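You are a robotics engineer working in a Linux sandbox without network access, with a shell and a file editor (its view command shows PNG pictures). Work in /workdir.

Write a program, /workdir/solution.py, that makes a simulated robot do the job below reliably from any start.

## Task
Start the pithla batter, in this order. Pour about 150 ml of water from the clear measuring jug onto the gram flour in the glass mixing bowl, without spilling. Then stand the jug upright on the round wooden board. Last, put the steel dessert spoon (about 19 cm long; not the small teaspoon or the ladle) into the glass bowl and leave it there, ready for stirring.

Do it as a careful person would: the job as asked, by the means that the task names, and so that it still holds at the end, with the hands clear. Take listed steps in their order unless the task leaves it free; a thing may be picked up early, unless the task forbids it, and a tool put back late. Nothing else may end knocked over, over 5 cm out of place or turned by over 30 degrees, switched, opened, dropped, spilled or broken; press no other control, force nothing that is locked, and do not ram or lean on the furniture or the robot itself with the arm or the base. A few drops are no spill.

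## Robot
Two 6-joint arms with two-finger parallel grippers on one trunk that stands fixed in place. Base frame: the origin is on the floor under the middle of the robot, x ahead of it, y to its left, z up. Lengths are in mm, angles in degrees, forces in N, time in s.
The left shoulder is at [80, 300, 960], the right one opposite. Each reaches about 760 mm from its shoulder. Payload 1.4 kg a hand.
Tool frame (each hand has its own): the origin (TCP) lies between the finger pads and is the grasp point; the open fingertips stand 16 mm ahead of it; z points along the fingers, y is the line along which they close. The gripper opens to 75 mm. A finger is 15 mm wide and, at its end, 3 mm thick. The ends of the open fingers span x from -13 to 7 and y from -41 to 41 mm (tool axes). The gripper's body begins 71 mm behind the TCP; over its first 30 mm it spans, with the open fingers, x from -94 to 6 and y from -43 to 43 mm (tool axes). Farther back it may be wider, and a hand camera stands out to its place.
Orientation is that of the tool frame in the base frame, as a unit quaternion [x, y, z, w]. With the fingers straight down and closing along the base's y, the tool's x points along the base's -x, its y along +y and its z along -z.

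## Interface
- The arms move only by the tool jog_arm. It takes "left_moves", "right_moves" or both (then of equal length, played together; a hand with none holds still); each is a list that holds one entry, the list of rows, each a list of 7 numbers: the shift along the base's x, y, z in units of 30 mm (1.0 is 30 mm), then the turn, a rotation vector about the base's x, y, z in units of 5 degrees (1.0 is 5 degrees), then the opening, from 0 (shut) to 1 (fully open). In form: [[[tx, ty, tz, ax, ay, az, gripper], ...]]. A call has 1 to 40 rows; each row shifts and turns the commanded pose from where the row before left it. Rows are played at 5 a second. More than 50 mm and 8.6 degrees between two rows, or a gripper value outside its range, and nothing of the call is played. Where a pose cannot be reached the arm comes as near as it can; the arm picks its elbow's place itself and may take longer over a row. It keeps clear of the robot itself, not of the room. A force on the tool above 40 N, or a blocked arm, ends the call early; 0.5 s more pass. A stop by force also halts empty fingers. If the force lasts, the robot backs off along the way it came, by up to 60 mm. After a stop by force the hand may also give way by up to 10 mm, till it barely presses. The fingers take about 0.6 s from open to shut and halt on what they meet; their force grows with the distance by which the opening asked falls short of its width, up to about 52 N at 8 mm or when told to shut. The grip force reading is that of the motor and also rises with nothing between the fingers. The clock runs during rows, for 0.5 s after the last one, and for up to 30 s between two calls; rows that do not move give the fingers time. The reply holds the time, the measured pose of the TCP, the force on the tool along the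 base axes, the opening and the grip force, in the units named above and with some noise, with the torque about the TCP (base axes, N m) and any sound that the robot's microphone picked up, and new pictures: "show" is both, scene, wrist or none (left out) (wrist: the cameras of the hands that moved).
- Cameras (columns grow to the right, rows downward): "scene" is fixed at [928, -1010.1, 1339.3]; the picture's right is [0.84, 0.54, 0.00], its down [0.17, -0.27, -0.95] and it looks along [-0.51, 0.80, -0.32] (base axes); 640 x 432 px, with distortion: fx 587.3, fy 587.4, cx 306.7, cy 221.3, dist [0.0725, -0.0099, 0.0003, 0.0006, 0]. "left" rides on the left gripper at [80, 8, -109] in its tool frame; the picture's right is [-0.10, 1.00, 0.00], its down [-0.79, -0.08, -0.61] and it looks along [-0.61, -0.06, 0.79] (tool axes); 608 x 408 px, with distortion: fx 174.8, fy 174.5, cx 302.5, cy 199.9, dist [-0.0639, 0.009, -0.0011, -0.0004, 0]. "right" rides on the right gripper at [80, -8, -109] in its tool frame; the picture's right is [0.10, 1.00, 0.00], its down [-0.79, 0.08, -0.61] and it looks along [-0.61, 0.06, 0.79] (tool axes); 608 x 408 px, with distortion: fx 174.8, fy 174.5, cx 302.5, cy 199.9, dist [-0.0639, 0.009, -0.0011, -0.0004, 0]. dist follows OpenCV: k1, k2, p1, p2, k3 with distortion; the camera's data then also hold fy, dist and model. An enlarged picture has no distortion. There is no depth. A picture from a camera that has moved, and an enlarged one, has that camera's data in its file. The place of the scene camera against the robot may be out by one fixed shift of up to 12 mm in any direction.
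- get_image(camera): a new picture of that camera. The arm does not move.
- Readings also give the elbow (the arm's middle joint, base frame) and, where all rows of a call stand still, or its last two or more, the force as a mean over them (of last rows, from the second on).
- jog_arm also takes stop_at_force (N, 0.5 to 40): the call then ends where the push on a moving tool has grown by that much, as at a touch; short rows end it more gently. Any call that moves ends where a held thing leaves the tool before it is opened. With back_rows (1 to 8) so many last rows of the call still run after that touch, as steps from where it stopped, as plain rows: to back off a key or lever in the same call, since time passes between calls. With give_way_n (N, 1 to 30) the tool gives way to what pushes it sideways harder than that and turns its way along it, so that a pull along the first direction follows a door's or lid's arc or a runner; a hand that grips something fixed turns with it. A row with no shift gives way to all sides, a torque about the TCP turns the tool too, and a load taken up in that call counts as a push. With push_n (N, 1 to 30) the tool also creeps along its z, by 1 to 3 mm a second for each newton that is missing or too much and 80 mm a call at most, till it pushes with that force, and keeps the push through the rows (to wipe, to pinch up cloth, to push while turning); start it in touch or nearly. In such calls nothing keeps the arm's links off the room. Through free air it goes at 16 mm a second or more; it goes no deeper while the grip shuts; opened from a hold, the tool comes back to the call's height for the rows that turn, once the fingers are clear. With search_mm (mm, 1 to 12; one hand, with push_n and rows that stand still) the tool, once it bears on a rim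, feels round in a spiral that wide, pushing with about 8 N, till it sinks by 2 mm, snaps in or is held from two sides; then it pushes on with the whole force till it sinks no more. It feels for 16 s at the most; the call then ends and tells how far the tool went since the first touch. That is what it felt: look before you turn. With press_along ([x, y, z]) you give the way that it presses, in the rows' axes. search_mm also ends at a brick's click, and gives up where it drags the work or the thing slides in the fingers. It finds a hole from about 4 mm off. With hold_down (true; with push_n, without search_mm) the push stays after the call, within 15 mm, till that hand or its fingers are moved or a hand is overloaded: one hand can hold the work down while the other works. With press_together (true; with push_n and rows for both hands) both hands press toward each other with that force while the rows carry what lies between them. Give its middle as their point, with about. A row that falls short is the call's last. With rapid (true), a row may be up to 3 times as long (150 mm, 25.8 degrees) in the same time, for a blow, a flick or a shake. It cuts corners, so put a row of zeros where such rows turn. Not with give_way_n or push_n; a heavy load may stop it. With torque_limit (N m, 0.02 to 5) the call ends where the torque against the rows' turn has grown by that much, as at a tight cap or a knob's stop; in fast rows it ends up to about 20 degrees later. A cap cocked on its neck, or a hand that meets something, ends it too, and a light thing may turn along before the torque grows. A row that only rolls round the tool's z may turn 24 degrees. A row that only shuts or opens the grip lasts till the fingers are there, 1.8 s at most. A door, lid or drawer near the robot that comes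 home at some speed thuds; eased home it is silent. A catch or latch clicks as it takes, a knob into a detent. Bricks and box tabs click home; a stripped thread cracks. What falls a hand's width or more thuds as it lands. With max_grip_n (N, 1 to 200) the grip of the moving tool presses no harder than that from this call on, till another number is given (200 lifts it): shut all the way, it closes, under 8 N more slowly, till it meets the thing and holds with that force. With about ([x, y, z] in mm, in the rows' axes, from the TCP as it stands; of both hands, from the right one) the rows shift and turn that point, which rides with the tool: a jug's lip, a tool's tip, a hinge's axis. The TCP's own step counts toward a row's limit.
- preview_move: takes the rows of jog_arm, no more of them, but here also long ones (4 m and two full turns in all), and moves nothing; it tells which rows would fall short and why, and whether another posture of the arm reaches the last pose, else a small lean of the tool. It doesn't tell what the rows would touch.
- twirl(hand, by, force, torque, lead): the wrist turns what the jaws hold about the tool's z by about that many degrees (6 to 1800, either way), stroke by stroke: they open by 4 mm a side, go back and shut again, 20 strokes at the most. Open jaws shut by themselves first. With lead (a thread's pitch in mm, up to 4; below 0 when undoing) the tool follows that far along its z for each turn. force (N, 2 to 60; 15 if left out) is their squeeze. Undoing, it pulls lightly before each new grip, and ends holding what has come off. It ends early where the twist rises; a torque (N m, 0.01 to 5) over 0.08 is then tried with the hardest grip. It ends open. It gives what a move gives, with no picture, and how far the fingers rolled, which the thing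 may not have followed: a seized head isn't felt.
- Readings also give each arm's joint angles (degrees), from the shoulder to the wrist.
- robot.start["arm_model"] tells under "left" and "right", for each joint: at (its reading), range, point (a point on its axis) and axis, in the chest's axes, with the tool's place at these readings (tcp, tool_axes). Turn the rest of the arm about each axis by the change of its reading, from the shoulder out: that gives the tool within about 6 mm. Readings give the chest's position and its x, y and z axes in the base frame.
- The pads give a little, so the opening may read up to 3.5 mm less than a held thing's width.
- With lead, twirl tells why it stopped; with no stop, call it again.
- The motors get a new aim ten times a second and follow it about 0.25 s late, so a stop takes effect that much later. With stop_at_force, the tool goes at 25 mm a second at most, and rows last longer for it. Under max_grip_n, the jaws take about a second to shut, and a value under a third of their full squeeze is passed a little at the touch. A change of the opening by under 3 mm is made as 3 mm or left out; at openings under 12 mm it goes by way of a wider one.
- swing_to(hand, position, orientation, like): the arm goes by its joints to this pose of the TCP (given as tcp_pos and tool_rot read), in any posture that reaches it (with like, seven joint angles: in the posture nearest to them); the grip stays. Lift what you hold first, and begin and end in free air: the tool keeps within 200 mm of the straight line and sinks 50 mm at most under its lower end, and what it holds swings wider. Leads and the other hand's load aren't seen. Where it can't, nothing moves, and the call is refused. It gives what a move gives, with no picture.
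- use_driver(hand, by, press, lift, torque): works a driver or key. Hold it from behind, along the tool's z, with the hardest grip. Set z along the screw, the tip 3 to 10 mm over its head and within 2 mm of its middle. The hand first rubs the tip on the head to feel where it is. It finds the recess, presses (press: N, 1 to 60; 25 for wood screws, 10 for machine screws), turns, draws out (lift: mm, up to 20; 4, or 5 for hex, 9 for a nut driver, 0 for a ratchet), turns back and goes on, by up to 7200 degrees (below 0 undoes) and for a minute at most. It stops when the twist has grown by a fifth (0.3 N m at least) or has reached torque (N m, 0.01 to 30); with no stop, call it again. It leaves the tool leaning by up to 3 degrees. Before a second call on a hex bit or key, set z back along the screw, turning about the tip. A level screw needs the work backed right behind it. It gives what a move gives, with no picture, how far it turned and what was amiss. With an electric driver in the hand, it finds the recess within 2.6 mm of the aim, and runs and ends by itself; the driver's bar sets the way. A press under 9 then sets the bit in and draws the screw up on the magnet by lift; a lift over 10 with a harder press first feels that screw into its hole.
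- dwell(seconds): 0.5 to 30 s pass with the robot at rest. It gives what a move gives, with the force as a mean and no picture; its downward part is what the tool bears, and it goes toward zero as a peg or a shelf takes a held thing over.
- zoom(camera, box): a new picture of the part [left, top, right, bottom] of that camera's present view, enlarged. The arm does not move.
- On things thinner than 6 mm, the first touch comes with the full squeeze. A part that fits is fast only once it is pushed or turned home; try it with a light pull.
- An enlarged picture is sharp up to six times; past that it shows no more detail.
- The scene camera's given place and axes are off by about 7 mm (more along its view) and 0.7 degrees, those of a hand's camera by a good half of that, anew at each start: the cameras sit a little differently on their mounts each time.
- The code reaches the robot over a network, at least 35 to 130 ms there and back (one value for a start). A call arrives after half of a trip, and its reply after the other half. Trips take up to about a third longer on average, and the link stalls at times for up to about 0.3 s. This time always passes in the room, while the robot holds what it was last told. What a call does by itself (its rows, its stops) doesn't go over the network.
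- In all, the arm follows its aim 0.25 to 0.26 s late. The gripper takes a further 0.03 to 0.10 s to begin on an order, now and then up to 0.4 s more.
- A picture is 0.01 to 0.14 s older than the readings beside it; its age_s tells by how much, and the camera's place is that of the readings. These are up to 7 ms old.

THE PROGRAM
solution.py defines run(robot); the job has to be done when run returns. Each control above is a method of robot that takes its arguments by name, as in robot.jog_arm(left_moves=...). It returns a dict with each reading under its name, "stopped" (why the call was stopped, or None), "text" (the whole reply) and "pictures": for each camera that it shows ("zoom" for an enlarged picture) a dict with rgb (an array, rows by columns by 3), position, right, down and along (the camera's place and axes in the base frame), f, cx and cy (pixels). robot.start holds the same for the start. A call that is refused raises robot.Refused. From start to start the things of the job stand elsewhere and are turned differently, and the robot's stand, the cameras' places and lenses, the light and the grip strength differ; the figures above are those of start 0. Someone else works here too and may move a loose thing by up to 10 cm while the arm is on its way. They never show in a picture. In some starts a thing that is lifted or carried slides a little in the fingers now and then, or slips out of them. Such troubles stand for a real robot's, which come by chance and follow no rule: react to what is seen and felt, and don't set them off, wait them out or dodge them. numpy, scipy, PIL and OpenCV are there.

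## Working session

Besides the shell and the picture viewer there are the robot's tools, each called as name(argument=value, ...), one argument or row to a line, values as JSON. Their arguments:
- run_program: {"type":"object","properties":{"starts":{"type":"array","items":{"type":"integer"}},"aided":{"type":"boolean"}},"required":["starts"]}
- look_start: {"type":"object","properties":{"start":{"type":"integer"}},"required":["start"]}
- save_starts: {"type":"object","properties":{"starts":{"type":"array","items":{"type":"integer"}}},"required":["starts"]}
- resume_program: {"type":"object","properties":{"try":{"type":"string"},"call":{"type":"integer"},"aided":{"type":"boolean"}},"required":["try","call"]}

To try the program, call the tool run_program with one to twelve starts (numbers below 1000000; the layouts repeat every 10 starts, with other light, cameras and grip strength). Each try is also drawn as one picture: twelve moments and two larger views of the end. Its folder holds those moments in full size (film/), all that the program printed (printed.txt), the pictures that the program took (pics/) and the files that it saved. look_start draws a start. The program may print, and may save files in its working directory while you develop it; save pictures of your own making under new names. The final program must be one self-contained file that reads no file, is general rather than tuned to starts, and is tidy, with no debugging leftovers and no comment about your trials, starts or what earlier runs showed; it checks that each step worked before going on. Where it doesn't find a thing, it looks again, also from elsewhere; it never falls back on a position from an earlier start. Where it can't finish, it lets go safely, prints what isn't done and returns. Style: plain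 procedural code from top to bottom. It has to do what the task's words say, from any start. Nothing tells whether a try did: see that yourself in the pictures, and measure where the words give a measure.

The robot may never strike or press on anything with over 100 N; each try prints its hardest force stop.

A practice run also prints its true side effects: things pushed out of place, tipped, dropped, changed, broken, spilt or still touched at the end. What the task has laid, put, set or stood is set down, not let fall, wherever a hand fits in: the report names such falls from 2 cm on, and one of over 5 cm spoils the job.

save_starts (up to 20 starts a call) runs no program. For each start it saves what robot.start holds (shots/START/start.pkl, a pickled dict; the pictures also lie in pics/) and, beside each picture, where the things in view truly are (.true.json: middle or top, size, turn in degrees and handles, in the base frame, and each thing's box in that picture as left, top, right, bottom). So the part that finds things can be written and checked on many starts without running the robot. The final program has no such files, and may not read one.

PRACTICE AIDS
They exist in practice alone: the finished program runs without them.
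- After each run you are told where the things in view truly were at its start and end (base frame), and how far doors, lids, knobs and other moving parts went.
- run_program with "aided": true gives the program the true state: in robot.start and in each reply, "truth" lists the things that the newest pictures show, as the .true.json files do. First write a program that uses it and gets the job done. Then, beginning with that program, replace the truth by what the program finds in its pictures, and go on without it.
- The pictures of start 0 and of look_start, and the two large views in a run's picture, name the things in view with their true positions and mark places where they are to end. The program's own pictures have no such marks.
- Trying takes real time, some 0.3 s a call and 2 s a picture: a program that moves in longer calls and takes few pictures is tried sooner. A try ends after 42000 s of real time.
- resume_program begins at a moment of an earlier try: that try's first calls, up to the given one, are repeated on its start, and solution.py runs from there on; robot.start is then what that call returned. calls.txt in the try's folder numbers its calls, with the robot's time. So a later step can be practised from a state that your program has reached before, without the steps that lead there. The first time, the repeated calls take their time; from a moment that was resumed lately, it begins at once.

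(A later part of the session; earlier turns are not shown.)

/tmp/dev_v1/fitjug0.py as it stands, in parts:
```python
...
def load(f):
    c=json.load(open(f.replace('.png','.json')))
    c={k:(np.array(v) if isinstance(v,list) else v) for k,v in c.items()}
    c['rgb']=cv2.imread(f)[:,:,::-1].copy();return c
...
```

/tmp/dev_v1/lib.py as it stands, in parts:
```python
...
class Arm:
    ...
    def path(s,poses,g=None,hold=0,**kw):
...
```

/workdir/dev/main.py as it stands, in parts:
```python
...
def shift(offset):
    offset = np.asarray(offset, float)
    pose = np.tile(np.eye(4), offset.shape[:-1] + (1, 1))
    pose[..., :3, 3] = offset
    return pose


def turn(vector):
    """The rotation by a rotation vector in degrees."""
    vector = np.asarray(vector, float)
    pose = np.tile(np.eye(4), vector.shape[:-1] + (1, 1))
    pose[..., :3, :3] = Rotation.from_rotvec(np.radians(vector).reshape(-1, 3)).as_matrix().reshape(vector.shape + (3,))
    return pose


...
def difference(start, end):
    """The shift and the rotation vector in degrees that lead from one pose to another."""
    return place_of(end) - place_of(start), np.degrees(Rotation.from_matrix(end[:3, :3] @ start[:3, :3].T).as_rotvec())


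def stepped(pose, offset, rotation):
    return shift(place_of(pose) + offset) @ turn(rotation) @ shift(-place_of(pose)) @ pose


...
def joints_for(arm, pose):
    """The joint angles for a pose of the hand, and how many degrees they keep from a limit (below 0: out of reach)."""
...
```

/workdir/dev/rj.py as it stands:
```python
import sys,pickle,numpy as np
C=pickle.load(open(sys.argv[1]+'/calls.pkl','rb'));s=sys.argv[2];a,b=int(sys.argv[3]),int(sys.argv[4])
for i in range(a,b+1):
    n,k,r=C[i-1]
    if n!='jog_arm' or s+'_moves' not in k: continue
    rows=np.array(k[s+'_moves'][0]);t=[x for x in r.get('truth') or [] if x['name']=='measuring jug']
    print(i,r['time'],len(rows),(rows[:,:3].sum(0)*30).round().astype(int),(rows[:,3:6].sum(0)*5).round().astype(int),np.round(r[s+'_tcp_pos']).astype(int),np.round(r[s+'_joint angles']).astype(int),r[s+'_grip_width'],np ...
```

```bash
cd /workdir && cat dev/p1_see.py
```

```text
# Pictures.

def best_of(fits):
    return max(fits, key=lambda fit: fit[1])


def best_places(places, scores, count, apart):
    """The indices of the best places that lie some way apart."""
    chosen, scores = [], scores.copy()
    while len(chosen) < count and scores.max() > -np.inf:
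        chosen.append(scores.argmax())
        scores[np.linalg.norm(places - places[chosen[-1]], axis=1) < apart] = -np.inf
    return chosen


def room_lines(picture):
    """The long straight edges in a wide picture, but for the gripper's: the rays through their two ends, and their lengths in pixels."""
    focal, middle = 260.0, np.array([550.0, 360.0])
    lens = np.array([[picture["f"], 0, picture["cx"]], [0, picture["fy"], picture["cy"]], [0, 0, 1]])
    flat = np.array([[focal, 0, middle[0]], [0, focal, middle[1]], [0, 0, 1]])
    map_x, map_y = cv2.initUndistortRectifyMap(lens, np.array(picture["dist"], float), None, flat, (1100, 720), cv2.CV_32FC1)
    grey = cv2.cvtColor(np.ascontiguousarray(picture["rgb"]), cv2.COLOR_RGB2GRAY).astype(np.float32)
    grey = np.clip(255 * (grey / max(np.percentile(grey, 98), 1)) ** 0.7, 0, 255).astype(np.uint8)
    level = cv2.remap(grey, map_x, map_y, cv2.INTER_CUBIC, borderMode=cv2.BORDER_REPLICATE)
    lines = cv2.createLineSegmentDetector(cv2.LSD_REFINE_STD, 0.8, 0.6, 1.0).detect(level)[0]
    if lines is None:
        raise RuntimeError("the camera showed nothing")
    ends = np.concatenate([(lines.reshape(-1, 2, 2) - middle) / focal, np.ones((len(lines), 2, 1))], 2)
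    mid = ends.mean(1)
    length = focal * np.linalg.norm(ends[:, 0] - ends[:, 1], axis=1)
    col, row = (mid[:, :2] * focal + middle).astype(int).clip(0, [1099, 719]).T
    height, width = grey.shape
    inside = (np.abs(map_x[row, col] - width / 2) < width / 2 - 4) & (np.abs(map_y[row, col] - height / 2) < height / 2 - 4)
    on_gripper = (mid[:, 1] > -0.25) & (np.abs(mid[:, 0] - 0.03) < np.minimum(0.95, 0.67 + mid[:, 1]))
    keep = (length > 32) & inside & ~on_gripper
    return ends[keep] @ np.stack([picture["right"], picture["down"], picture["along"]]), length[keep]


def room_turn(picture, expected):
    """The rotation vector in radians that makes the room's edges in a picture level, square and plumb, and its weight matrix."""
    def likely(rotation):
        return np.exp(-4 * (rotation ** 2).sum(-1) - 25 * ((rotation - expected) ** 2).sum(-1))

    ends, length = room_lines(picture)
    normal, reach = unit(np.cross(ends[:, 0], ends[:, 1])), np.sqrt(np.maximum(1 - unit(ends.mean(1)) ** 2, 0.05))
    noise, steps = np.radians(0.25) + 0.6 / length, np.radians(np.arange(-9, 9.1, 1.5))
    trials = np.stack(np.meshgrid(steps, steps, steps), -1).reshape(-1, 3)
    misfit = np.abs(np.einsum("kij,nj->kni", Rotation.from_rotvec(trials).as_matrix(), normal) / reach).min(2)
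    votes = (np.exp(-0.5 * (misfit / (noise + np.radians(0.6))) ** 2) * length).sum(1)
    each, prior, fits = np.arange(len(length)), np.eye(3) / np.radians(4) ** 2, []
    for rotation in trials[best_places(trials, votes * likely(trials), 6, np.radians(2))]:
        for slack in (0.4, 0.2, 0, 0, 0, 0):
            turned = normal @ Rotation.from_rotvec(rotation).as_matrix().T
            axis = np.abs(turned / reach).argmin(1)
            miss, spread = (turned / reach)[each, axis], noise + np.radians(slack)
            weight = 1 / spread ** 2 / (1 + (miss / spread) ** 2 / 2) ** 3
            slope = np.cross(turned, np.eye(3)[axis]) / reach[each, axis][:, None]
            sureness = slope.T @ (slope * weight[:, None])
            rotation = rotation - np.linalg.solve(sureness + prior, slope.T @ (weight * miss) + prior @ rotation)
        fits.append((rotation, likely(rotation) * (np.exp(-(miss / noise) ** 2) * length).sum(), sureness))
    rotation, _, sureness = best_of(fits)
    return rotation, sureness


def make_view(picture, camera):
    """A picture with its camera's true pose, and the directions of its edges as doubled-angle vectors."""
    image = np.sqrt(cv2.GaussianBlur(picture["rgb"].astype(np.float32), (0, 0), 1.0) + 8)
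    gx, gy = cv2.Sobel(image, cv2.CV_32F, 1, 0), cv2.Sobel(image, cv2.CV_32F, 0, 1)
    energy = (gx * gx + gy * gy).sum(2)
    edges = np.dstack([(gx * gx - gy * gy).sum(2), (2 * gx * gy).sum(2)]) / (energy + 3 * np.percentile(energy, 40) + 0.3)[..., None]
    return {"rgb": picture["rgb"], "edges": edges.astype(np.float32), "eye": place_of(camera), "axes": camera[:3, :3], "f": picture["f"],
            "fy": picture.get("fy", picture["f"]), "cx": picture["cx"], "cy": picture["cy"], "dist": picture.get("dist")}


def project(view, points):
    local = (points - view["eye"]) @ view["axes"]
    depth = np.maximum(local[..., 2], 1e-3)
    x, y = np.clip(local[..., 0] / depth, -3, 3), np.clip(local[..., 1] / depth, -3, 3)
    if view["dist"] is not None:
        k1, k2, p1, p2, _ = view["dist"]
        r2 = x * x + y * y
        gain = 1 + k1 * r2 + k2 * r2 * r2
        x, y = x * gain + 2 * p1 * x * y + p2 * (r2 + 2 * x * x), y * gain + p1 * (r2 + 2 * y * y) + 2 * p2 * x * y
    return np.stack([view["f"] * x + view["cx"], view["fy"] * y + view["cy"]], -1)


def pixels_per_mm(view, point):
    return view["f"] / max((point - view["eye"]) @ view["axes"][:, 2], 1.0)


def sample(image, pixels):
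    flat = pixels.reshape(-1, 2).astype(np.float32)
    padded = np.concatenate([flat, np.zeros((-len(flat) % 1024, 2), np.float32)]).reshape(-1, 1024, 2)
    values = cv2.remap(image, padded, None, cv2.INTER_LINEAR)
    return values.reshape((-1,) + image.shape[2:])[:len(flat)].reshape(pixels.shape[:-1] + image.shape[2:])


def blurred(image, sigma):
    return cv2.GaussianBlur(image, (0, 0), sigma) if sigma > 0.3 else image


def edge_match(edges, pixels, along):
    """How well (-1 to 1) the picture's edges at these pixels run in the given directions."""
    found = sample(edges, pixels)
    return found[..., 0] * (along[..., 1] ** 2 - along[..., 0] ** 2) - 2 * found[..., 1] * along[..., 0] * along[..., 1]


def outline_match(view, points, tangents, edges=None):
    pixels = project(view, points)
    return edge_match(view["edges"] if edges is None else edges, pixels, unit(project(view, points + tangents) - pixels + 1e-9))


def place_outline(view, outline, pose):
    shape = outline((view["eye"] - place_of(pose)) @ pose[:3, :3])
    return carry_points(pose, shape[:, 0]), shape[:, 1] @ pose[:3, :3].T


def cloud_match(view, shape, poses, blur):
    """How well a shape matches the picture's edges, blurred by so many millimetres, at each of many poses."""
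    edges = blurred(view["edges"], blur * pixels_per_mm(view, place_of(poses).mean(0)))
    return outline_match(view, carry_points(poses, shape[:, 0]), shape[:, 1] @ np.swapaxes(poses[:, :3, :3], 1, 2), edges).mean(1)


def fit_outline(view, outline, pose, freedom, widths):
    """Draws an outline at a pose onto the picture's edges, by ever narrower searches; gives the new pose and how well it matches.
    Freedom is how far it may shift (mm) and turn (degrees) on each of its own axes."""
    spread, moved = np.array(freedom) + 1e-6, np.zeros(6)
    for width in widths:
        points, tangents = place_outline(view, outline, pose)
        centre = points.mean(0)
        pixels = project(view, points)
        along = unit(project(view, points + tangents) - pixels + 1e-9)
        normal = along[:, ::-1] * [-1, 1]
        frame = pose[:3, :3]
        pull = np.stack([((project(view, points + axis) - pixels) * normal).sum(1) for axis in frame.T], 1)
        slope = np.concatenate([pull, np.radians(np.cross((points - centre) @ frame, pull))], 1)
        sigma = max(width * pixels_per_mm(view, centre), 1.2)
        offsets = np.linspace(-3.5, 3.5, 43) * sigma
        profile = np.maximum(edge_match(view["edges"], pixels[:, None] + offsets[:, None] * normal[:, None], along[:, None]), 0) ** 3
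        step = np.zeros(6)
        for _ in range(6):
            support = profile * np.exp(-0.5 * ((offsets - (slope @ step)[:, None]) / sigma) ** 2)
            total = support.sum(1) + 1e-9
            weight = total / (total + 2.0) / sigma ** 2
            step = np.linalg.solve(slope.T @ (slope * weight[:, None]) + np.diag(spread ** -2),
                                   slope.T @ (weight * (support @ offsets) / total) - moved / spread ** 2)
        moved += step
        pose = shift(centre + frame @ step[:3]) @ turn(frame @ step[3:]) @ shift(-centre) @ pose
    return pose, outline_match(view, *place_outline(view, outline, pose)).mean()


# The shapes of the things, each in its own frame: points with their tangents, as seen from an eye.

def curve(points):
    return np.stack([points, unit(np.gradient(points, axis=-2))], -2)


def arc(radius, height, first=0.0, last=360.0, count=48):
    angle = np.radians(first + (last - first) * (np.arange(count) + 0.5) / count)
    return curve(np.stack(np.broadcast_arrays(radius * np.cos(angle), radius * np.sin(angle), height), -1))


def finger_outline(eye):
    """The ends of the open fingers, in the hand's frame."""
    inner = np.array([[-8, -10, -12.4, -15.8, -20, -23.8, -27.6, -32.7], [37.5] * 8, [14, 12, 9, 5, 0, -6, -12, -20]]).T
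    outer = np.array([[6] * 8, [39.6, 40.5, 41.6, 42.9, 45.1, 48, 50.9, 53.8], [6, 1, -5, -12, -19, -26, -33, -40]]).T
    tip = np.array([[3, 38.8, 16], [3, 39.8, 16]])
    return np.concatenate([curve(edge * [1, side, 1]) for edge in (inner, outer, tip) for side in (-1, 1)])


def jug_wall(height):
    return 50.5 + 0.059 * height


def jug_body(eye, count):
    """The jug's two sides and the near half of its foot. The jug's x points to its handle."""
    facing = azimuth(eye)
    half = np.degrees(np.arccos(min(jug_wall(eye[2]) / max(np.hypot(eye[0], eye[1]), 1), 0.95)))
    heights = np.linspace(6, 112, count)
    sides = [curve(np.outer(jug_wall(heights), heading(facing + side * half)) + np.outer(heights, UP)) for side in (-1, 1)]
    return np.concatenate(sides + [arc(49.5, 2.2, facing - half, facing + half, count + 4)])


def jug_rim():
    from_spout = np.abs(5 * np.arange(72) - 177.5)
    return arc(58.6 + 11.7 * np.exp(-(from_spout / 18.3) ** 2), JUG_RIM, count=72)


def jug_handle(eye):
    """The hook-shaped handle, a flat bar."""
    bend = [(64, 132.5), (71, 132.5), (79, 132.5), (86, 130), (92, 123.5), (95.7, 115.5)]
    spine = np.array([[x, 0, z] for x, z in bend + list(zip(np.linspace(95.7, 93, 10), np.linspace(105, 35, 10)))])
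    along = unit(np.gradient(spine, axis=0))
    across = unit(np.cross(along, eye - spine))
    flat = np.cross(along, [0, 1, 0])
    wide, thick = 11.0 * across[:, 1:2], 5.5 * (across * flat).sum(1, keepdims=True)
    offset = (wide * [0, 11.0, 0] + 5.5 * thick * flat) / np.hypot(wide, thick)
    angle = np.radians(np.linspace(20, 160, 5))[:, None]
    end = spine[-1] + offset[-1] * np.cos(angle) - 10 * UP * np.sin(angle)
    return np.concatenate([curve(spine + offset), curve(spine - offset), curve(end)])


def jug_ticks():
    return np.concatenate([arc(jug_wall(z), z, -111.5, -94 if k % 2 else -101.5, 5 if k % 2 else 3) for k, z in enumerate(TICKS)])


def jug_print():
    """Points on the red scale and its numbers."""
    numbers = [arc(jug_wall(z), z + rise, -91, -77.5, 3) for z in TICKS[1::2] for rise in (-1.5, 1.5)]
    return np.concatenate([jug_ticks()] + numbers)[:, 0]


def jug_round(eye):
    return np.concatenate([arc(58.6, JUG_RIM), jug_body(eye, 12)])


def jug_outline(eye):
    return np.concatenate([jug_rim(), jug_body(eye, 20), jug_handle(eye), jug_ticks()])


def water_line(level, up):
    """Where the water meets the wall if it stands at these levels on the jug's axis; up is the plumb line in the jug's frame."""
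    slope = heading(3.75 * np.arange(96) + 1.875) @ up / up[2]
    height = (level[:, None] - 47.8 * slope) / (1 + 0.062 * slope)
    return arc(47.8 + 0.062 * height, height, count=96)


def bowl_outline(eye):
    return np.concatenate([arc(91.0, 79.0), arc(79.5, 80.0)])


def board_outline(eye):
    facing = azimuth(eye)
    return np.concatenate([arc(113.5, 22.0, facing + 80, facing + 280, 36), arc(114.0, 2.0, facing - 70, facing + 70, 20)])


def spoon_outline(eye, face=1):
    """The dessert spoon, face up (1) or down (-1). Its frame lies under the middle of the scoop, with x pointing away from the handle."""
    side = np.array([[-157.5, -156, -152, -143, -128, -113, -98, -83, -68, -53, -41, -33, -27, -19, -9, 1, 11, 20, 27, 30.5, 31.5],
                     [0, 3.8, 6.1, 6, 5.9, 5.7, 5.1, 4.2, 3.5, 2.8, 2.6, 3.9, 8.8, 15.7, 19.5, 20.3, 18.1, 14.6, 9.8, 3.1, 0],
                     [4.6, 4.6, 4.6, 4.6, 5.1, 6.5, 8.6, 10.9, 13.1, 14.7, 15.4, 15.1, 14.1, 13, 12.3, 12.1, 12.3, 12.8, 13, 13, 13]]).T
    side[:, 2] = 9 + face * (side[:, 2] - 9)
    return np.concatenate([curve(side), curve(side * [1, -1, 1])])


def handle_outline(eye):
    """The two long edges of the spoon's handle, one after the other."""
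    corners, along = spoon_outline(eye)[2:11, 0], np.linspace(-150, -40, 23)
    side = np.stack([np.interp(along, corners[:, 0], values) for values in corners.T], 1)
    return np.concatenate([curve(side), curve(side * [1, -1, 1])])


def spoon_marks():
    """Pairs of a point on the spoon and a point on the counter next to it: eight along each side, then three at the ends."""
    along = ((-148, 0, 15), (-128, 0, 15), (-108, 0, 15), (-88, 0, 14), (-68, 0, 14), (-48, 0, 14), (-10, 9, 30), (10, 9, 28))
    sides = [[(x, on * side), (x, off * side)] for side in (-1, 1) for x, on, off in along]
    return np.array(sides + [[(-148, 0), (-174, 0)], [(-148, 0), (-184, 0)], [(18, 0), (46, 0)]], float)
```

```bash
cd /workdir && python3 dev/rj.py runs/017_start58 right 40 58 | cut -c1-230; grep -E "held|creep|TIPPED|PRINT" runs/017_start58/log.txt | head -30 | cut -c1-170
```

```text
41 46.6 4 [0 0 0] [0 0 0] [ 561 -297 1073] [ -8  35   0  44  69  55 -41] 5.8 [-6  2 -9] ([534.0, -262.0, 1017.0], 1) []
42 47.4 1 [0 0 0] [0 0 0] [ 561 -297 1073] [ -8  35   0  44  69  55 -41] 5.8 [-6  2 -9] ([534.0, -262.0, 1017.0], 1) []
46 52.7 14 [ 57 120  12] [-11 -35 -17] [ 612 -174 1040] [ 16  22   0  88   7  93 -28] 5.8 [ 8  2 -3] ([619.0, -150.0, 973.0], 30) []
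47 54.7 7 [-11   7  43] [  1 -12  -3] [ 607 -162 1071] [ 19  17   0  95  -6 100 -28] 5.7 [ 9  2 -2] ([625.0, -139.0, 1008.0], 38) []
48 56.1 4 [-24   5   6] [-1 -5 -1] [ 586 -155 1078] [ 22  13   0 104 -14 103 -32] 5.7 [ 3  0 -6] ([609.0, -134.0, 1015.0], 43) []
49 57.3 3 [-15   5  -5] [-1 -4 -1] [ 572 -151 1073] [ 24  11   0 111 -24 105 -34] 5.7 [ 5  1 -3] ([600.0, -131.0, 1013.0], 48) []
50 58.1 1 [0 0 0] [0 0 0] [ 572 -150 1073] [ 24  11   0 111 -24 105 -34] 5.7 [ 4  2 -5] ([599.0, -131.0, 1013.0], 48) []
54 61.2 1 [-4  2 -2] [-1 -1  0] [ 569 -148 1071] [ 24  11   0 113 -27 106 -36] 5.7 [ 7  2 -7] ([598.0, -129.0, 1011.0], 49) []
55 62.0 1 [-4  2 -1] [-1 -1  0] [ 566 -145 1070] [ 25  10   0 115 -30 106 -37] 5.7 [ 5  2 -4] ([596.0, -127.0, 1011.0], 51) []
56 63.2 1 [-3  2 -1] [-1 -1  0] [ 561 -151 1056] [ 25  11   0 117 -30 108 -39] 5.7 [ 0 -1  0] ([591.0, -137.0, 998.0], 52) ['stopped in row 1 (right hand): the arm was blocked; the commanded pose is now the measured one']
57 66.0 11 [ 56 -26  30] [11 13  0] [ 603 -174 1044] [ 17  19   0  91   4  97 -26] 5.7 [ -9  -2 -10] ([612.0, -148.0, 980.0], 31) []
58 69.7 13 [ -48 -119   29] [15 28 18] [ 566 -296 1100] [ -9  32   0  46  63  53 -35] 5.7 [ 3 -1 -4] ([546.0, -253.0, 1046.0], 5) []
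 33  36.4 held 0.74 tilt 1.4 (2) read 4.2 w5.8 G r55 a-38 z122 az53 p43 tip [ 441. -244. 1002.] dc [ 7. -3.  3.]
 37  41.2 held 0.80 tilt 1.3 (1) read 3.7 w5.8 G r55 a-38 z122 az53 p43 tip [ 457. -249. 1092.] dc [ 6. -2.  3.]
 40  44.3 held 0.78 tilt 1.6 (1) read 3.6 w5.8 G r54 a-38 z122 az53 p43 tip [ 457. -249. 1091.] dc [ 6. -2.  2.]
 43  47.4 held 0.80 tilt 1.6 (1) read 3.6 w5.8 G r55 a-38 z122 az53 p43 tip [ 457. -249. 1091.] dc [ 6. -2.  2.]
 51  58.1 held 0.74 tilt 47.7 (48) read 47.3 w5.7 G r55 a-38 z123 az54 p43 tip [ 511.  -81. 1005.] dc [ 7. -4.  6.]
 58  69.7 PRINT Trying again, because the right arm was stopped: stopped in row 1 (right hand): the arm was blocked; the commanded pose is now the measured one.
 98 109.7 held 0.76 tilt 0.4 (0) read 3.1 w5.8 G r54 a-37 z122 az54 p44 tip [ 440. -241. 1012.] dc [ 6. -3.  2.]
102 114.5 held 0.78 tilt 0.7 (1) read 3.3 w5.8 G r54 a-37 z121 az54 p44 tip [ 452. -250. 1092.] dc [ 6. -3.  3.]
105 117.5 held 0.78 tilt 0.9 (1) read 3.3 w5.8 G r54 a-38 z122 az53 p44 tip [ 452. -251. 1091.] dc [ 6. -4.  2.]
108 120.5 held 0.77 tilt 1.0 (1) read 3.2 w5.8 G r54 a-38 z122 az54 p44 tip [ 453. -250. 1091.] dc [ 6. -4.  2.]
116 130.9 held 0.72 tilt 48.4 (48) read 47.3 w5.7 G r55 a-37 z122 az54 p44 tip [ 509.  -77. 1002.] dc [ 7. -3.  7.]
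124 142.1 PRINT Trying again, because the right arm was stopped: stopped in row 1 (right hand): the arm was blocked; the commanded pose is now the measured one.
165 183.1 held 0.74 tilt 1.0 (1) read 3.2 w5.8 G r54 a-37 z121 az54 p43 tip [ 438. -239. 1011.] dc [ 7. -3.  3.]
169 188.0 held 0.79 tilt 1.3 (1) read 3.3 w5.8 G r54 a-37 z122 az54 p43 tip [ 447. -245. 1090.] dc [ 7. -1.  3.]
172 191.0 held 0.79 tilt 1.2 (1) read 3.3 w5.8 G r54 a-38 z122 az54 p43 tip [ 448. -244. 1090.] dc [ 7. -2.  2.]
175 193.8 held 0.78 tilt 1.1 (1) read 3.3 w5.8 G r54 a-37 z122 az54 p43 tip [ 448. -245. 1090.] dc [ 7. -1.  2.]
183 204.5 held 0.73 tilt 49.0 (49) read 48.3 w5.8 G r55 a-36 z122 az55 p43 tip [ 506.  -76. 1001.] dc [ 7. -4.  6.]
191 211.1 creep goal 54.13 read 54.21 tilt 54.8 w5.8
193 211.9 held 0.72 tilt 55.1 (54) read 54.2 w5.8 G r55 a-36 z122 az54 p44 tip [504. -76. 994.] dc [ 6. -3.  8.]
196 215.1 creep goal 55.97 read 56.10 tilt 57.1 w5.8
198 215.9 held 0.72 tilt 56.9 (56) read 56.1 w5.8 G r55 a-37 z121 az54 p44 tip [506. -75. 996.] dc [ 7. -3.  7.]
201 218.9 creep goal 57.11 read 57.73 tilt 58.5 w5.8
204 229.5 TIPPED left 430 missing 142 None -> 57.64 [121.3   5.8]
207 231.7 held 0.74 tilt 4.1 (4) read 1.4 w5.8 G r55 a-37 z121 az54 p43 tip [ 453. -238. 1119.] dc [ 6. -4.  2.]
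210 234.7 held 0.74 tilt 4.1 (4) read 1.4 w5.8 G r55 a-36 z121 az55 p43 tip [ 454. -237. 1119.] dc [ 6. -4.  2.]
213 237.8 held 0.74 tilt 4.1 (4) read 1.4 w5.8 G r55 a-36 z121 az55 p43 tip [ 454. -237. 1119.] dc [ 6. -4.  2.]
221 248.4 held 0.72 tilt 53.3 (53) read 52.5 w5.8 G r55 a-36 z121 az54 p44 tip [503. -75. 993.] dc [ 6. -3.  6.]
230 256.1 creep goal 59.79 read 59.66 tilt 60.5 w5.7
233 266.6 TIPPED left 341 missing 53 57.64 -> 59.66 [121.4   5.8]
236 268.8 held 0.74 tilt 3.5 (4) read 1.3 w5.7 G r55 a-37 z122 az55 p43 tip [ 454. -238. 1114.] dc [ 6. -4.  2.]
```

```bash
cd /workdir && for s in 30 34 35; do echo == $s; grep -E "held|creep|TIPPED|PRINT|PICK|SET|WATER|grip|touch" runs/017_start$s/log.txt | grep -v spoon | head -48 | cut -c1-150; done
```

```text
== 30
 16  18.0 PICK right a68 az 68 room 39
 27  32.4 grip 7.2
 30  34.9 held 0.48 tilt 5.3 (5) read 4.7 w7.2 G r54 a70 z121 az-21 p41 tip [ 507. -267. 1007.] dc [-5.  8.  5.]
 35  47.9 held 0.55 tilt 1.5 (2) read 2.6 w7.0 G r55 a68 z123 az-20 p40 tip [ 351. -256. 1088.] dc [ 9. -2.  4.]
 46  54.9 SET right [ 496. -301.  850.] -36
 48  56.4 held 0.56 tilt 3.3 (1) read 1.5 w7.0 G r55 a67 z122 az-21 p41 tip [ 433. -263. 1023.] dc [14. -0.  7.]
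 58  64.8 touch True from 992 to 980 thing z 857 [4.4 3.8 4.9] w7.0
 70  78.8 PICK right a-38 az 14 room 48
 83  92.5 grip 6.0
 86  94.8 held 0.68 tilt 2.5 (2) read 2.9 w3.1 G r57 a-37 z140 az60 p41 tip [ 428. -239.  999.] dc [-1.  8.  4.]
  call 87 STOP stopped in row 4 (right hand): the held thing left the tool; the commanded pose is now the measured one ['stopped in row 4 (right hand)
 87  97.6 PRINT Trying again, because the jug slipped out of the fingers.
 95 104.4 PICK right a80 az -60 room 40
104 117.9 grip 6.7
107 120.2 held 0.24 tilt 3.7 (7) read 1.6 w6.7 G r55 a80 z123 az168 p40 tip [ 585. -389. 1005.] dc [15.  0.  7.]
114 135.5 held 0.33 tilt 1.3 (5) read 1.3 w6.7 G r55 a80 z123 az168 p40 tip [ 466. -106. 1084.] dc [-11.   8.  10.]
125 141.8 SET right [ 485. -177.  850.] -96
127 143.2 held 0.50 tilt 4.7 (5) read 0.8 w6.7 G r60 a69 z124 az177 p44 tip [ 501.  -89. 1040.] dc [-8. 32.  9.]
140 154.8 touch True from 999 to 988 thing z 864 [ 8.7 -0.6  2.8] w6.5
152 169.1 PICK right a-38 az -38 room 47
161 180.0 grip 6.7
164 182.5 held 0.67 tilt 7.0 (7) read 3.6 w6.7 G r53 a-36 z122 az51 p40 tip [ 481. -140. 1000.] dc [7. 6. 4.]
168 187.2 held 0.58 tilt 2.4 (2) read 2.5 w6.7 G r54 a-36 z122 az52 p40 tip [ 499. -139. 1082.] dc [8. 6. 3.]
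171 190.0 held 0.59 tilt 2.3 (2) read 2.5 w6.7 G r53 a-36 z122 az52 p40 tip [ 499. -139. 1082.] dc [8. 6. 4.]
174 192.7 held 0.58 tilt 2.0 (2) read 2.5 w6.7 G r53 a-36 z122 az52 p41 tip [ 499. -139. 1083.] dc [8. 6. 4.]
174 192.7 WATER 313
182 204.4 held 0.58 tilt 56.4 (56) read 51.2 w5.8 G r54 a-35 z120 az54 p43 tip [479.  47. 997.] dc [-7.  7.  1.]
192 212.7 creep goal 55.13 read 55.14 tilt 60.5 w5.8
194 213.5 held 0.58 tilt 59.9 (60) read 55.2 w5.8 G r53 a-36 z120 az52 p43 tip [ 472.   48. 1004.] dc [-9.  8. -1.]
198 217.2 creep goal 57.43 read 57.76 tilt 62.5 w5.8
200 217.9 held 0.58 tilt 62.8 (63) read 57.6 w5.8 G r54 a-36 z121 az54 p43 tip [ 475.   50. 1005.] dc [-7.  8. -2.]
203 221.2 creep goal 58.65 read 59.01 tilt 64.2 w5.8
206 232.4 TIPPED left 313 missing 150 None -> 58.99 [120.8   5.8]
209 234.6 held 0.62 tilt 3.4 (3) read 1.4 w5.8 G r53 a-35 z122 az52 p43 tip [ 501. -139. 1098.] dc [7. 4. 4.]
212 237.4 held 0.61 tilt 3.5 (3) read 1.4 w5.8 G r53 a-35 z122 az52 p43 tip [ 501. -139. 1098.] dc [7. 5. 4.]
215 240.2 held 0.62 tilt 3.4 (3) read 1.4 w5.8 G r53 a-35 z122 az52 p43 tip [ 501. -139. 1098.] dc [7. 5. 4.]
215 240.2 WATER 201
223 252.3 held 0.59 tilt 60.8 (60) read 55.0 w5.5 G r54 a-35 z121 az54 p43 tip [475.  47. 992.] dc [-8.  9. -0.]
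232 259.8 creep goal 60.55 read 60.43 tilt 66.4 w5.5
235 271.1 TIPPED left 201 missing 38 58.99 -> 60.32 [120.7   5.5]
238 273.2 held 0.70 tilt 4.3 (5) read 0.5 w5.0 G r53 a-38 z125 az54 p45 tip [ 505. -138. 1090.] dc [8. 4. 3.]
241 275.9 held 0.70 tilt 4.3 (5) read 0.5 w5.0 G r53 a-38 z125 az54 p45 tip [ 505. -138. 1090.] dc [8. 5. 3.]
244 279.0 held 0.69 tilt 4.4 (5) read 0.5 w5.0 G r53 a-37 z125 az54 p45 tip [ 505. -138. 1090.] dc [8. 4. 3.]
244 279.0 WATER 179
252 290.9 held 0.65 tilt 62.8 (63) read 54.6 w4.6 G r54 a-37 z125 az57 p48 tip [478.  46. 996.] dc [-6.  8. -2.]
260 298.0 creep goal 54.25 read 54.11 tilt 62.0 w4.6
262 298.7 held 0.66 tilt 62.5 (62) read 54.2 w4.6 G r55 a-36 z125 az56 p48 tip [474.  48. 983.] dc [-6.  9. -2.]
265 301.7 creep goal 55.76 read 55.69 tilt 64.0 w4.6
== 34
 16  18.0 PICK right a-106 az -10 room 44
 28  33.9 grip 6.8
 31  36.3 held 0.63 tilt 2.2 (4) read 4.0 w6.8 G r53 a-111 z125 az161 p42 tip [ 516. -136. 1007.] dc [5. 7. 6.]
 36  47.5 held 0.56 tilt 2.1 (3) read 1.5 w6.8 G r55 a-111 z126 az159 p41 tip [ 444.  -43. 1085.] dc [-5.  3.  1.]
 43  53.6 SET right [ 456. -112.  850.] -84
 45  54.8 held 0.56 tilt 1.5 (2) read 2.4 w6.8 G r55 a-110 z126 az159 p41 tip [ 447.  -41. 1016.] dc [-5.  5.  2.]
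 56  64.0 touch True from 995 to 978 thing z 853 [ 4.7 -1.4  2.9] w6.8
 67  76.3 PICK right a-38 az -38 room 37
 79  90.2 grip 7.2
 82  92.7 held 0.63 tilt 4.9 (5) read 3.5 w7.2 G r55 a-40 z121 az46 p41 tip [ 452.  -42. 1008.] dc [8. 4. 5.]
 86  97.6 held 0.58 tilt 1.0 (2) read 3.3 w7.2 G r55 a-39 z122 az46 p41 tip [ 469.  -40. 1093.] dc [7. 4. 6.]
 89 100.6 held 0.59 tilt 1.4 (2) read 3.3 w6.8 G r55 a-39 z121 az46 p42 tip [ 469.  -38. 1091.] dc [7. 5. 4.]
 92 103.6 held 0.58 tilt 1.4 (2) read 3.3 w6.8 G r55 a-39 z122 az47 p41 tip [ 469.  -38. 1091.] dc [7. 5. 4.]
 92 103.6 WATER 303
100 116.1 held 0.68 tilt 55.5 (56) read 52.0 w6.4 G r56 a-40 z124 az49 p42 tip [ 474.   85. 1001.] dc [ 1.  5. -2.]
113 126.9 creep goal 57.33 read 57.38 tilt 60.7 w6.4
115 127.7 held 0.64 tilt 60.9 (61) read 57.4 w6.4 G r56 a-40 z124 az49 p42 tip [ 463.   91. 1002.] dc [ 1.  5. -3.]
119 131.5 creep goal 59.65 read 59.62 tilt 63.0 w6.4
121 132.2 held 0.64 tilt 63.3 (63) read 59.8 w6.4 G r56 a-40 z123 az48 p42 tip [ 463.   91. 1003.] dc [ 1.  6. -3.]
124 135.3 creep goal 60.77 read 60.92 tilt 64.5 w6.4
127 147.0 TIPPED left 303 missing 150 None -> 60.92 [123.4   6.4]
130 149.2 held 0.72 tilt 3.7 (3) read 1.1 w6.0 G r56 a-39 z122 az50 p43 tip [ 475.  -39. 1103.] dc [8. 3. 4.]
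133 152.2 held 0.73 tilt 4.0 (3) read 1.1 w6.0 G r56 a-39 z122 az50 p43 tip [ 475.  -38. 1101.] dc [8. 4. 2.]
136 155.1 held 0.74 tilt 3.5 (3) read 1.1 w6.0 G r56 a-39 z122 az50 p43 tip [ 476.  -40. 1104.] dc [8. 3. 3.]
136 155.1 WATER 190
144 168.4 held 0.62 tilt 62.0 (62) read 55.9 w5.2 G r55 a-41 z126 az52 p46 tip [474.  84. 995.] dc [ 2.  5. -2.]
152 175.8 creep goal 56.19 read 56.49 tilt 62.5 w5.2
154 176.5 held 0.66 tilt 63.0 (63) read 56.5 w5.2 G r57 a-39 z125 az52 p46 tip [463.  85. 982.] dc [ 1.  6. -4.]
157 179.6 creep goal 57.50 read 57.55 tilt 64.1 w5.2
159 180.4 held 0.64 tilt 63.4 (64) read 57.5 w5.2 G r56 a-40 z126 az52 p46 tip [464.  86. 983.] dc [ 1.  5. -3.]
162 183.4 creep goal 58.51 read 58.66 tilt 64.5 w5.2
165 194.9 TIPPED left 190 missing 37 60.92 -> 58.69 [125.7   5.2]
168 197.1 held 0.68 tilt 9.7 (10) read 4.6 w3.6 G r56 a-38 z128 az55 p54 tip [ 478.  -37. 1087.] dc [7. 4. 3.]
171 200.0 held 0.67 tilt 9.8 (10) read 4.6 w3.6 G r57 a-39 z129 az56 p54 tip [ 479.  -37. 1088.] dc [8. 4. 4.]
174 203.0 held 0.67 tilt 9.7 (10) read 4.6 w3.6 G r57 a-39 z129 az55 p54 tip [ 479.  -37. 1088.] dc [8. 3. 3.]
174 203.0 WATER 176
178 207.9 held 0.71 tilt 3.0 (3) read 14.4 w3.2 G r56 a-39 z131 az57 p57 tip [ 439.  -47. 1085.] dc [5. 5. 4.]
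185 213.9 SET right [ 459. -109.  850.] -72
187 215.1 held 0.72 tilt 0.8 (1) read 16.9 w3.2 G r57 a-39 z131 az58 p57 tip [ 435.  -40. 1024.] dc [6. 6. 5.]
199 225.3 touch True from 1003 to 989 thing z 859 [0.7 1.4 8.1] w3.2
211 239.6 PICK right a-38 az -22 room 48
220 250.3 grip 7.2
223 252.9 held 0.61 tilt 4.4 (5) read 3.7 w7.2 G r55 a-37 z121 az50 p41 tip [ 424.  -45. 1004.] dc [6. 6. 6.]
  call 224 STOP stopped in row 7 (right hand): the held thing left the tool; the commanded pose is now the measured one ['heard: thud', 'stopped in ro
224 255.9 PRINT Trying again, because the jug slipped out of the fingers.
296 346.6 PRINT Trying again, because the jug was not found.
368 432.9 PRINT Trying again, because the jug was not found.
436 516.8 PRINT Trying again, because the jug was not found.
== 35
 16  17.7 PICK right a-38 az 34 room 40
 26  31.1 grip 8.0
 29  33.7 held 0.60 tilt 3.0 (3) read 6.1 w6.8 G r54 a-37 z119 az52 p44 tip [ 395.   23. 1005.] dc [4. 5. 7.]
 34  42.8 held 0.83 tilt 3.2 (3) read 1.2 w5.7 G r55 a-36 z120 az54 p46 tip [ 460.   56. 1087.] dc [1. 0. 7.]
 41  48.7 SET right [478. -12. 850.] -72
 43  49.8 held 0.84 tilt 1.2 (1) read 4.4 w5.7 G r55 a-36 z120 az54 p46 tip [ 454.   52. 1016.] dc [1. 2. 6.]
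 53  58.1 touch True from 989 to 976 thing z 857 [3.4 4.4 2. ] w5.7
 64  70.2 PICK left a-38 az -22 room 30
 76  84.9 grip 6.8
 79  87.5 held 0.62 tilt 3.3 (4) read 9.3 w6.1 G r54 a-35 z122 az54 p42 tip [ 460.   71. 1004.] dc [11. 10.  5.]
 83  92.5 held 0.57 tilt 0.5 (1) read 5.9 w6.1 G r54 a-35 z122 az54 p42 tip [ 456.   58. 1091.] dc [10. 10.  5.]
 86  95.3 held 0.58 tilt 0.2 (1) read 5.9 w6.1 G r54 a-34 z122 az54 p42 tip [ 456.   58. 1091.] dc [10. 11.  4.]
 89  98.2 held 0.57 tilt 0.5 (1) read 5.9 w6.1 G r54 a-35 z122 az54 p43 tip [ 455.   58. 1091.] dc [10. 11.  5.]
 89  98.2 WATER 393
 97 108.5 held 0.70 tilt 51.7 (52) read 46.1 w4.9 G r56 a-39 z126 az56 p43 tip [476. 221. 994.] dc [14.  4. -8.]
110 118.2 creep goal 50.99 read 51.18 tilt 56.8 w4.9
112 119.0 held 0.71 tilt 56.7 (57) read 51.2 w4.9 G r56 a-39 z127 az56 p43 tip [460. 229. 986.] dc [14.  4. -9.]
115 122.0 creep goal 53.31 read 53.68 tilt 59.2 w4.9
117 122.7 held 0.69 tilt 59.3 (59) read 53.7 w4.9 G r56 a-39 z127 az57 p43 tip [463. 227. 987.] dc [15.  4. -8.]
120 125.9 creep goal 54.53 read 55.19 tilt 60.8 w4.9
123 136.0 TIPPED left 393 missing 150 None -> 55.19 [126.8   4.9]
126 138.1 held 0.70 tilt 4.7 (5) read 4.1 w4.9 G r55 a-37 z125 az55 p45 tip [ 439.   59. 1112.] dc [11. 12.  3.]
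129 141.1 held 0.69 tilt 4.6 (5) read 4.1 w4.9 G r55 a-37 z125 az55 p45 tip [ 439.   59. 1110.] dc [11. 12.  2.]
132 144.1 held 0.70 tilt 4.5 (5) read 4.0 w4.9 G r55 a-37 z126 az55 p45 tip [ 439.   58. 1111.] dc [11. 11.  2.]
132 144.1 WATER 273
140 154.8 held 0.66 tilt 56.4 (57) read 49.9 w4.6 G r55 a-37 z128 az57 p47 tip [468. 225. 989.] dc [12.  4. -7.]
152 163.6 creep goal 56.43 read 56.75 tilt 63.0 w4.6
155 173.8 TIPPED left 273 missing 30 55.19 -> 56.75 [128.2   4.6]
158 175.9 held 0.69 tilt 4.2 (4) read 6.4 w4.6 G r55 a-37 z128 az56 p47 tip [ 413.   61. 1108.] dc [11. 11.  2.]
161 179.0 held 0.69 tilt 4.3 (4) read 6.4 w4.6 G r55 a-37 z128 az56 p47 tip [ 413.   61. 1109.] dc [11. 11.  3.]
164 182.1 held 0.69 tilt 4.4 (4) read 6.4 w4.6 G r55 a-37 z127 az56 p47 tip [ 413.   61. 1108.] dc [11. 12.  2.]
164 182.1 WATER 209
168 189.2 held 0.67 tilt 0.7 (1) read 10.0 w4.6 G r55 a-37 z128 az56 p47 tip [ 519.   92. 1086.] dc [11.  4.  0.]
175 195.2 SET left [474.  38. 850.] -132
177 196.3 held 0.65 tilt 0.6 (1) read 10.4 w4.6 G r55 a-37 z128 az56 p48 tip [ 519.   92. 1017.] dc [11.  3.  2.]
189 206.3 touch True from 999 to 978 thing z 852 [ 3.8 -1.6  3.9] w4.6
199 216.3 PICK right a80 az 36 room 39
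208 230.2 grip 6.8
211 232.7 held 0.38 tilt 4.2 (5) read 4.5 w6.5 G r55 a80 z123 az168 p40 tip [ 511.   86. 1002.] dc [4. 8. 8.]
  call 212 STOP stopped in row 7 (right hand): the held thing left the tool; the commanded pose is now the measured one ['stopped in row 7 (right hand
212 235.7 PRINT Trying again, because the jug slipped out of the fingers.
230 258.0 PICK right a-68 az 68 room 28
241 271.6 grip 7.6
244 274.1 held 0.53 tilt 3.8 (3) read 3.8 w7.6 G r53 a-70 z121 az18 p40 tip [ 432.  -20. 1020.] dc [4. 8. 7.]
249 287.8 held 0.51 tilt 1.6 (2) read 3.7 w7.6 G r55 a-68 z121 az17 p41 tip [ 493. -312. 1111.] dc [-3.  1.  2.]
256 294.0 SET right [ 506. -383.  872.] -84
258 295.2 held 0.61 tilt 4.6 (3) read 2.4 w6.8 G r54 a-62 z121 az21 p45 tip [ 501. -310. 1040.] dc [-4.  2.  4.]
272 307.0 touch True from 1015 to 996 thing z 877 [3.5 1.8 5.9] w6.8
```

```bash
cd /workdir && cat > dev/off.py <<'EOF'
import sys,pickle,numpy as np
sys.path.insert(0,'/workdir/dev')
import main as M
from scipy.spatial.transform import Rotation as R
def pose(r,s): return M.shift(r[s+'_tcp_pos'])@M.turn(R.from_quat(r[s+'_tool_rot']).as_rotvec(degrees=True))
def offs(run):
    C=pickle.load(open(run+'/calls.pkl','rb'));cmd={};out=[];prev=None
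    for i,(n,k,r) in enumerate(C,1):
        if n=='jog_arm':
            for s in('left','right'):
                if s not in cmd: cmd[s]=pose(r,s)
                if s+'_moves' in k:
                    for row in np.array(k[s+'_moves'][0]): cmd[s]=M.stepped(cmd[s],row[:3]*30,row[3:6]*5)
                    o,w=M.difference(pose(r,s),cmd[s])
                    out.append((i,s,o,w,r,M.joints_for({'sign':1 if s=='left' else -1,'shoulder':np.array([60,300*(1 if s=='left' else -1),960.])},cmd[s])))
                    if 'commanded pose is now' in r['text']: cmd[s]=pose(r,s)
    return out
if __name__=='__main__':
    for i,s,o,w,r,j in offs(sys.argv[1]):
        if s==sys.argv[2] and int(sys.argv[3])<=i<=int(sys.argv[4]): print(i,o.round(),'%.0f'%np.linalg.norm(o),w.round(1),np.round(r[s+'_joint angles']).astype(int),j[0].round().astype(int),'%.0f'%j[1],np.round(r[s+'_ft_force']).astype(int),(r['stopped'] or '')[:60])
EOF
python3 dev/off.py runs/017_start58 right 28 58; python3 dev/off.py runs/017_start58 right 115 124;  python3 dev/off.py runs/017_start58 right 183 192; python3 - <<'EOF'
import pickle
C=pickle.load(open('/workdir/runs/017_start58/calls.pkl','rb'))
print(C[55][2]['text'][:1500]); print(C[54][2]['text'][:900])
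EOF
```

```text
28 [-2.  2. 18.] 19 [-0.3  0.7 -0.3] [ -8  23   0  85  34  52 -38] [ -8  22  81  39  53 -38] 33 [-1  0  2] 
29 [-2.  2. 19.] 19 [-0.   1.1 -0.3] [ -8  24   0  86  32  53 -38] [ -8  24  82  38  54 -37] 34 [ 0 -1  2] 
30 [-1.  2. 19.] 20 [-0.3  0.6  0.1] [ -8  24   0  86  33  53 -37] [ -8  24  82  38  54 -37] 34 [-1 -1  2] 
31 [ 9.  7. 52.] 53 [ 1.5 -4.1  0.8] [ -8  25   0  81  42  55 -38] [ -8  24  73  46  53 -38] 29 [ -9   3 -10] 
32 [ 9.  7. 52.] 53 [ 1.4 -4.2  0.7] [ -8  25   0  81  42  55 -38] [ -8  24  73  46  53 -38] 29 [-5  1 -8] 
34 [ 3. 10. 51.] 52 [ 2.9 -4.   1.2] [ -8  35   0  44  69  55 -41] [ -8  46  14  84  51 -40] -1 [-10   3 -12] 
35 [ 3. 10. 51.] 52 [ 2.9 -3.9  1.2] [ -8  35   0  44  69  55 -41] [ -8  46  14  84  51 -40] -1 [ -7   2 -10] 
36 [ 3. 10. 51.] 52 [ 2.9 -3.9  1.2] [ -8  35   0  44  69  55 -41] [ -8  46  14  84  51 -40] -1 [ -6   3 -10] 
38 [ 3. 10. 50.] 52 [ 2.8 -3.8  1.2] [ -8  35   0  44  69  55 -41] [ -8  46  14  84  51 -40] -1 [ -7   2 -10] 
39 [ 3. 10. 50.] 52 [ 2.8 -3.8  1.2] [ -8  35   0  44  69  55 -41] [ -8  46  14  84  51 -40] -1 [-7  2 -9] 
41 [ 3. 10. 50.] 52 [ 2.8 -3.8  1.2] [ -8  35   0  44  69  55 -41] [ -8  46  14  84  51 -40] -1 [-6  2 -9] 
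42 [ 3. 10. 50.] 52 [ 2.8 -3.8  1.2] [ -8  35   0  44  69  55 -41] [ -8  46  14  84  51 -40] -1 [-6  2 -9] 
46 [ 9.  7. 95.] 96 [  3.4 -11.5  -0.4] [ 16  22   0  88   7  93 -28] [ 17  18  81   5  94 -27] 34 [ 8  2 -3] 
47 [  2.   2. 106.] 106 [  3.8 -13.1  -0.5] [ 19  17   0  95  -6 100 -28] [ 20  13  88  -9 101 -29] 37 [ 9  2 -2] 
48 [ -0.   0. 106.] 106 [  4.6 -13.4  -0.7] [ 22  13   0 104 -14 103 -32] [ 22   8  98 -18 104 -32] 42 [ 3  0 -6] 
49 [ -2.   1. 106.] 106 [  4.9 -13.5  -0.7] [ 24  11   0 111 -24 105 -34] [ 24   6 105 -28 107 -35] 46 [ 5  1 -3] 
50 [ -2.   1. 106.] 106 [  4.9 -13.6  -0.9] [ 24  11   0 111 -24 105 -34] [ 24   6 105 -28 107 -35] 46 [ 4  2 -5] 
54 [ -3.   0. 106.] 106 [  5.  -13.4  -0.7] [ 24  11   0 113 -27 106 -36] [ 25   6 107 -31 107 -37] 47 [ 7  2 -7] 
55 [ -4.  -0. 105.] 105 [  5.  -13.2  -0.5] [ 25  10   0 115 -30 106 -37] [ 25   6 109 -34 107 -38] 48 [ 5  2 -4] 
56 [ -2.   7. 120.] 120 [  6.7 -15.9   0.6] [ 25  11   0 117 -30 108 -39] [ 26   5 111 -37 108 -40] 49 [ 0 -1  0] stopped in row 1 (right hand): the arm was blocked; the comm
57 [14. -3. 42.] 44 [ 2.2 -6.4  0.3] [ 17  19   0  91   4  97 -26] [ 16  19  88   1  96 -26] 37 [ -9  -2 -10] 
58 [ 3.  1. 15.] 16 [ 0.7 -2.9  3. ] [ -9  32   0  46  63  53 -35] [ -9  34  41  65  50 -37] 14 [ 3 -1 -4] 
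115 [-1. -7. 66.] 66 [  3.7 -10.7  -1.2] [ 24  11   0 110 -23 106 -35] [ 24   7 110 -30 107 -36] 48 [ 6  3 -5] 
119 [-2. -7. 65.] 65 [  3.9 -10.5  -1.3] [ 25  11   0 112 -26 106 -36] [ 24   7 112 -33 107 -37] 49 [ 6  2 -5] 
120 [-2. -8. 64.] 65 [  4.  -10.3  -1.2] [ 26  11   0 114 -29 107 -38] [ 25   7 114 -36 108 -38] 50 [ 6  2 -5] 
121 [-3. -6. 64.] 64 [  4.2 -10.4  -1.1] [ 26  11   0 115 -31 107 -39] [ 25   7 115 -39 108 -40] 49 [ 7  1 -5] 
122 [-2.  1. 79.] 79 [  5.7 -13.5   0.1] [ 25  11   0 116 -30 108 -40] [ 26   7 116 -40 108 -40] 48 [ 1 -1 -1] stopped in row 1 (right hand): the arm was blocked; the comm
123 [15. -3. 41.] 44 [ 1.7 -6.6  0. ] [ 17  20   0  90   6  97 -25] [ 16  19  87   3  96 -26] 37 [-8 -2 -8] 
124 [ 2.  1. 12.] 12 [ 0.5 -2.6  3.5] [ -8  32   0  45  64  54 -34] [ -9  34  40  66  50 -38] 13 [ 0  0 -5] 
186 [-1. -6. 61.] 61 [ 3.7 -9.9 -1.5] [ 25  10   0 114 -27 107 -37] [ 25   7 113 -34 108 -38] 50 [ 6  2 -5] 
187 [-2. -7. 59.] 60 [ 3.8 -9.9 -1.4] [ 26  10   0 115 -30 107 -38] [ 26   7 115 -37 109 -39] 51 [ 6  2 -8] 
188 [-3. -6. 57.] 57 [ 3.7 -9.3 -1.3] [ 26  10   0 116 -32 108 -40] [ 26   7 116 -39 109 -40] 49 [ 4  1 -4] 
189 [-3. -6. 57.] 57 [ 3.9 -9.5 -1.2] [ 26  10   0 116 -33 108 -40] [ 26   7 116 -40 109 -41] 48 [ 4  2 -5] 
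190 [-3. -6. 57.] 57 [ 3.8 -9.7 -1.2] [ 26  10   0 116 -33 108 -40] [ 26   7 117 -41 109 -41] 47 [ 3  2 -4] 
191 [-3. -6. 56.] 57 [ 3.8 -9.3 -1.2] [ 26  10   0 117 -34 108 -40] [ 26   7 117 -41 109 -41] 47 [ 4  1 -4] 
192 [-3. -6. 56.] 57 [ 3.9 -9.4 -1.3] [ 26  10   0 117 -34 108 -40] [ 26   7 117 -41 109 -41] 47 [ 4  1 -5] 
time: 63.2
left_tcp_pos: [308.0, 280.3, 1151.4]
left_tool_rot: [0.077, 0.941, -0.029, 0.327]
left_ft_force: [1.2, 0.2, -0.2]
left_wrist_torque: [0.0, 0.02, 0.0]
left_grip_width: 75.0
left_gripper_force: 0.0
left_joint angles: [2.5, -18.2, 0.0, 83.6, 76.6, 85.5, -5.3]
left_elbow: [-3.1, 303.0, 1211.1]
right_tcp_pos: [561.4, -150.6, 1055.7]
right_tool_rot: [-0.306, 0.683, -0.191, 0.635]
right_ft_force: [0.5, -0.6, -0.4]
right_wrist_torque: [-0.01, 0.05, 0.08]
right_grip_width: 5.7
right_gripper_force: 52.9
right_joint angles: [25.0, 10.6, 0.0, 116.8, -30.1, 107.5, -38.7]
right_elbow: [121.8, -271.1, 1220.1]
right joints allow a turn about the tool's z of: [150.0, -70.0]
chest position: [0.0, -0.0, 960.1]
chest axes: [[1.0, 0.0, -0.0001], [0.0, 1.0, 0.0001], [0.0001, -0.0001, 1.0]]
stops so far: 1
stopped in row 1 (right hand): the arm was blocked; the commanded pose is now the measured one
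time: 62.0
left_tcp_pos: [308.0, 280.1, 1151.5]
left_tool_rot: [0.078, 0.941, -0.03, 0.327]
left_ft_force: [-0.2, 0.1, -0.2]
left_wrist_torque: [-0.02, 0.06, 0.0]
left_grip_width: 75.0
left_gripper_force: 0.2
left_joint angles: [2.5, -18.2, 0.0, 83.6, 76.5, 85.4, -5.4]
left_elbow: [-3.1, 303.0, 1211.1]
right_tcp_pos: [566.1, -145.3, 1070.5]
right_tool_rot: [-0.294, 0.677, -0.176, 0.651]
right_ft_force: [5.2, 1.6, -4.4]
right_wrist_torque: [-0.13, 0.37, 0.05]
right_grip_width: 5.7
right_gripper_force: 53.1
right_joint angles: [24.9, 10.5, 0.0, 114.9, -30.0, 106.5, -37.1]
right_elbow: [121.8, -271.1, 1220.1]
right joints allow a turn about the tool's z of: [150.0, -80.0]
chest position: [0.0, -0.0, 960.1]
chest axes: [[1.0, 0.0, -0.0001], [0.0, 1.0, 0.0], [0.0001, 0.0, 1.0]]
```

```bash
cd /workdir && python3 - <<'EOF'
import pickle,glob,re,collections
cnt=collections.Counter()
for run in sorted(glob.glob('/workdir/runs/01[1-7]_start*')):
    try: C=pickle.load(open(run+'/calls.pkl','rb'))
    except Exception as e: continue
    for i,(n,k,r) in enumerate(C,1):
        if n!='jog_arm': continue
        for l in r['text'].split('\n'):
            if re.match(r'(time|left_|right_|chest|stops so far|(left|right) joints allow|truth)',l) or not l.strip(): continue
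            key=re.sub(r'-?\d+(\.\d+)?','N',l)[:170]
            cnt[key]+=1
            if 'blocked' in l or ('58' in run and 'right' in l): print(run[-11:],i,l[:200]) if 'blocked' in l or i<200 else None
for k,v in cnt.most_common(25): print(v,k)
EOF
```

```text
017_start36 186 stopped in row 18 (right hand): the arm was blocked; the commanded pose is now the measured one
017_start58 2 right hand out of reach, approached as far as the arm can: row 7 (row 7: joint 4 at its end (1 is at the shoulder); short by 4.0 mm and 0.0 degrees)
017_start58 56 stopped in row 1 (right hand): the arm was blocked; the commanded pose is now the measured one
017_start58 122 stopped in row 1 (right hand): the arm was blocked; the commanded pose is now the measured one
48 left hand out of reach, approached as far as the arm can: row N (row N: joint N at its end (N is at the shoulder); short by N mm and N degrees)
36 right hand out of reach, approached as far as the arm can: row N (row N: joint N at its end (N is at the shoulder); short by N mm and N degrees)
32 right hand out of reach, approached as far as the arm can: row N (row N: joint N, N at its end (N is at the shoulder); short by N mm and N degrees)
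4 stopped in row N (right hand): the held thing left the tool; the commanded pose is now the measured one
4 right hand out of reach, approached as far as the arm can: row N (row N: the arm is stretched; short by N mm and N degrees)
4 stopped in row N (left hand): the held thing left the tool; the commanded pose is now the measured one
3 stopped in row N (right hand): the arm was blocked; the commanded pose is now the measured one
2 right hand out of reach, approached as far as the arm can: row N (row N: the arm can't take that pose from this posture; short by N mm and N degrees)
1 stopped in row N (left hand): the force on the tool passed its limit at N N (the readings are from after the stop); the commanded pose is now the measured one
1 heard: thud
1 left hand out of reach, approached as far as the arm can: row N (row N: the arm can't take that pose from this posture; short by N mm and N degrees)
```

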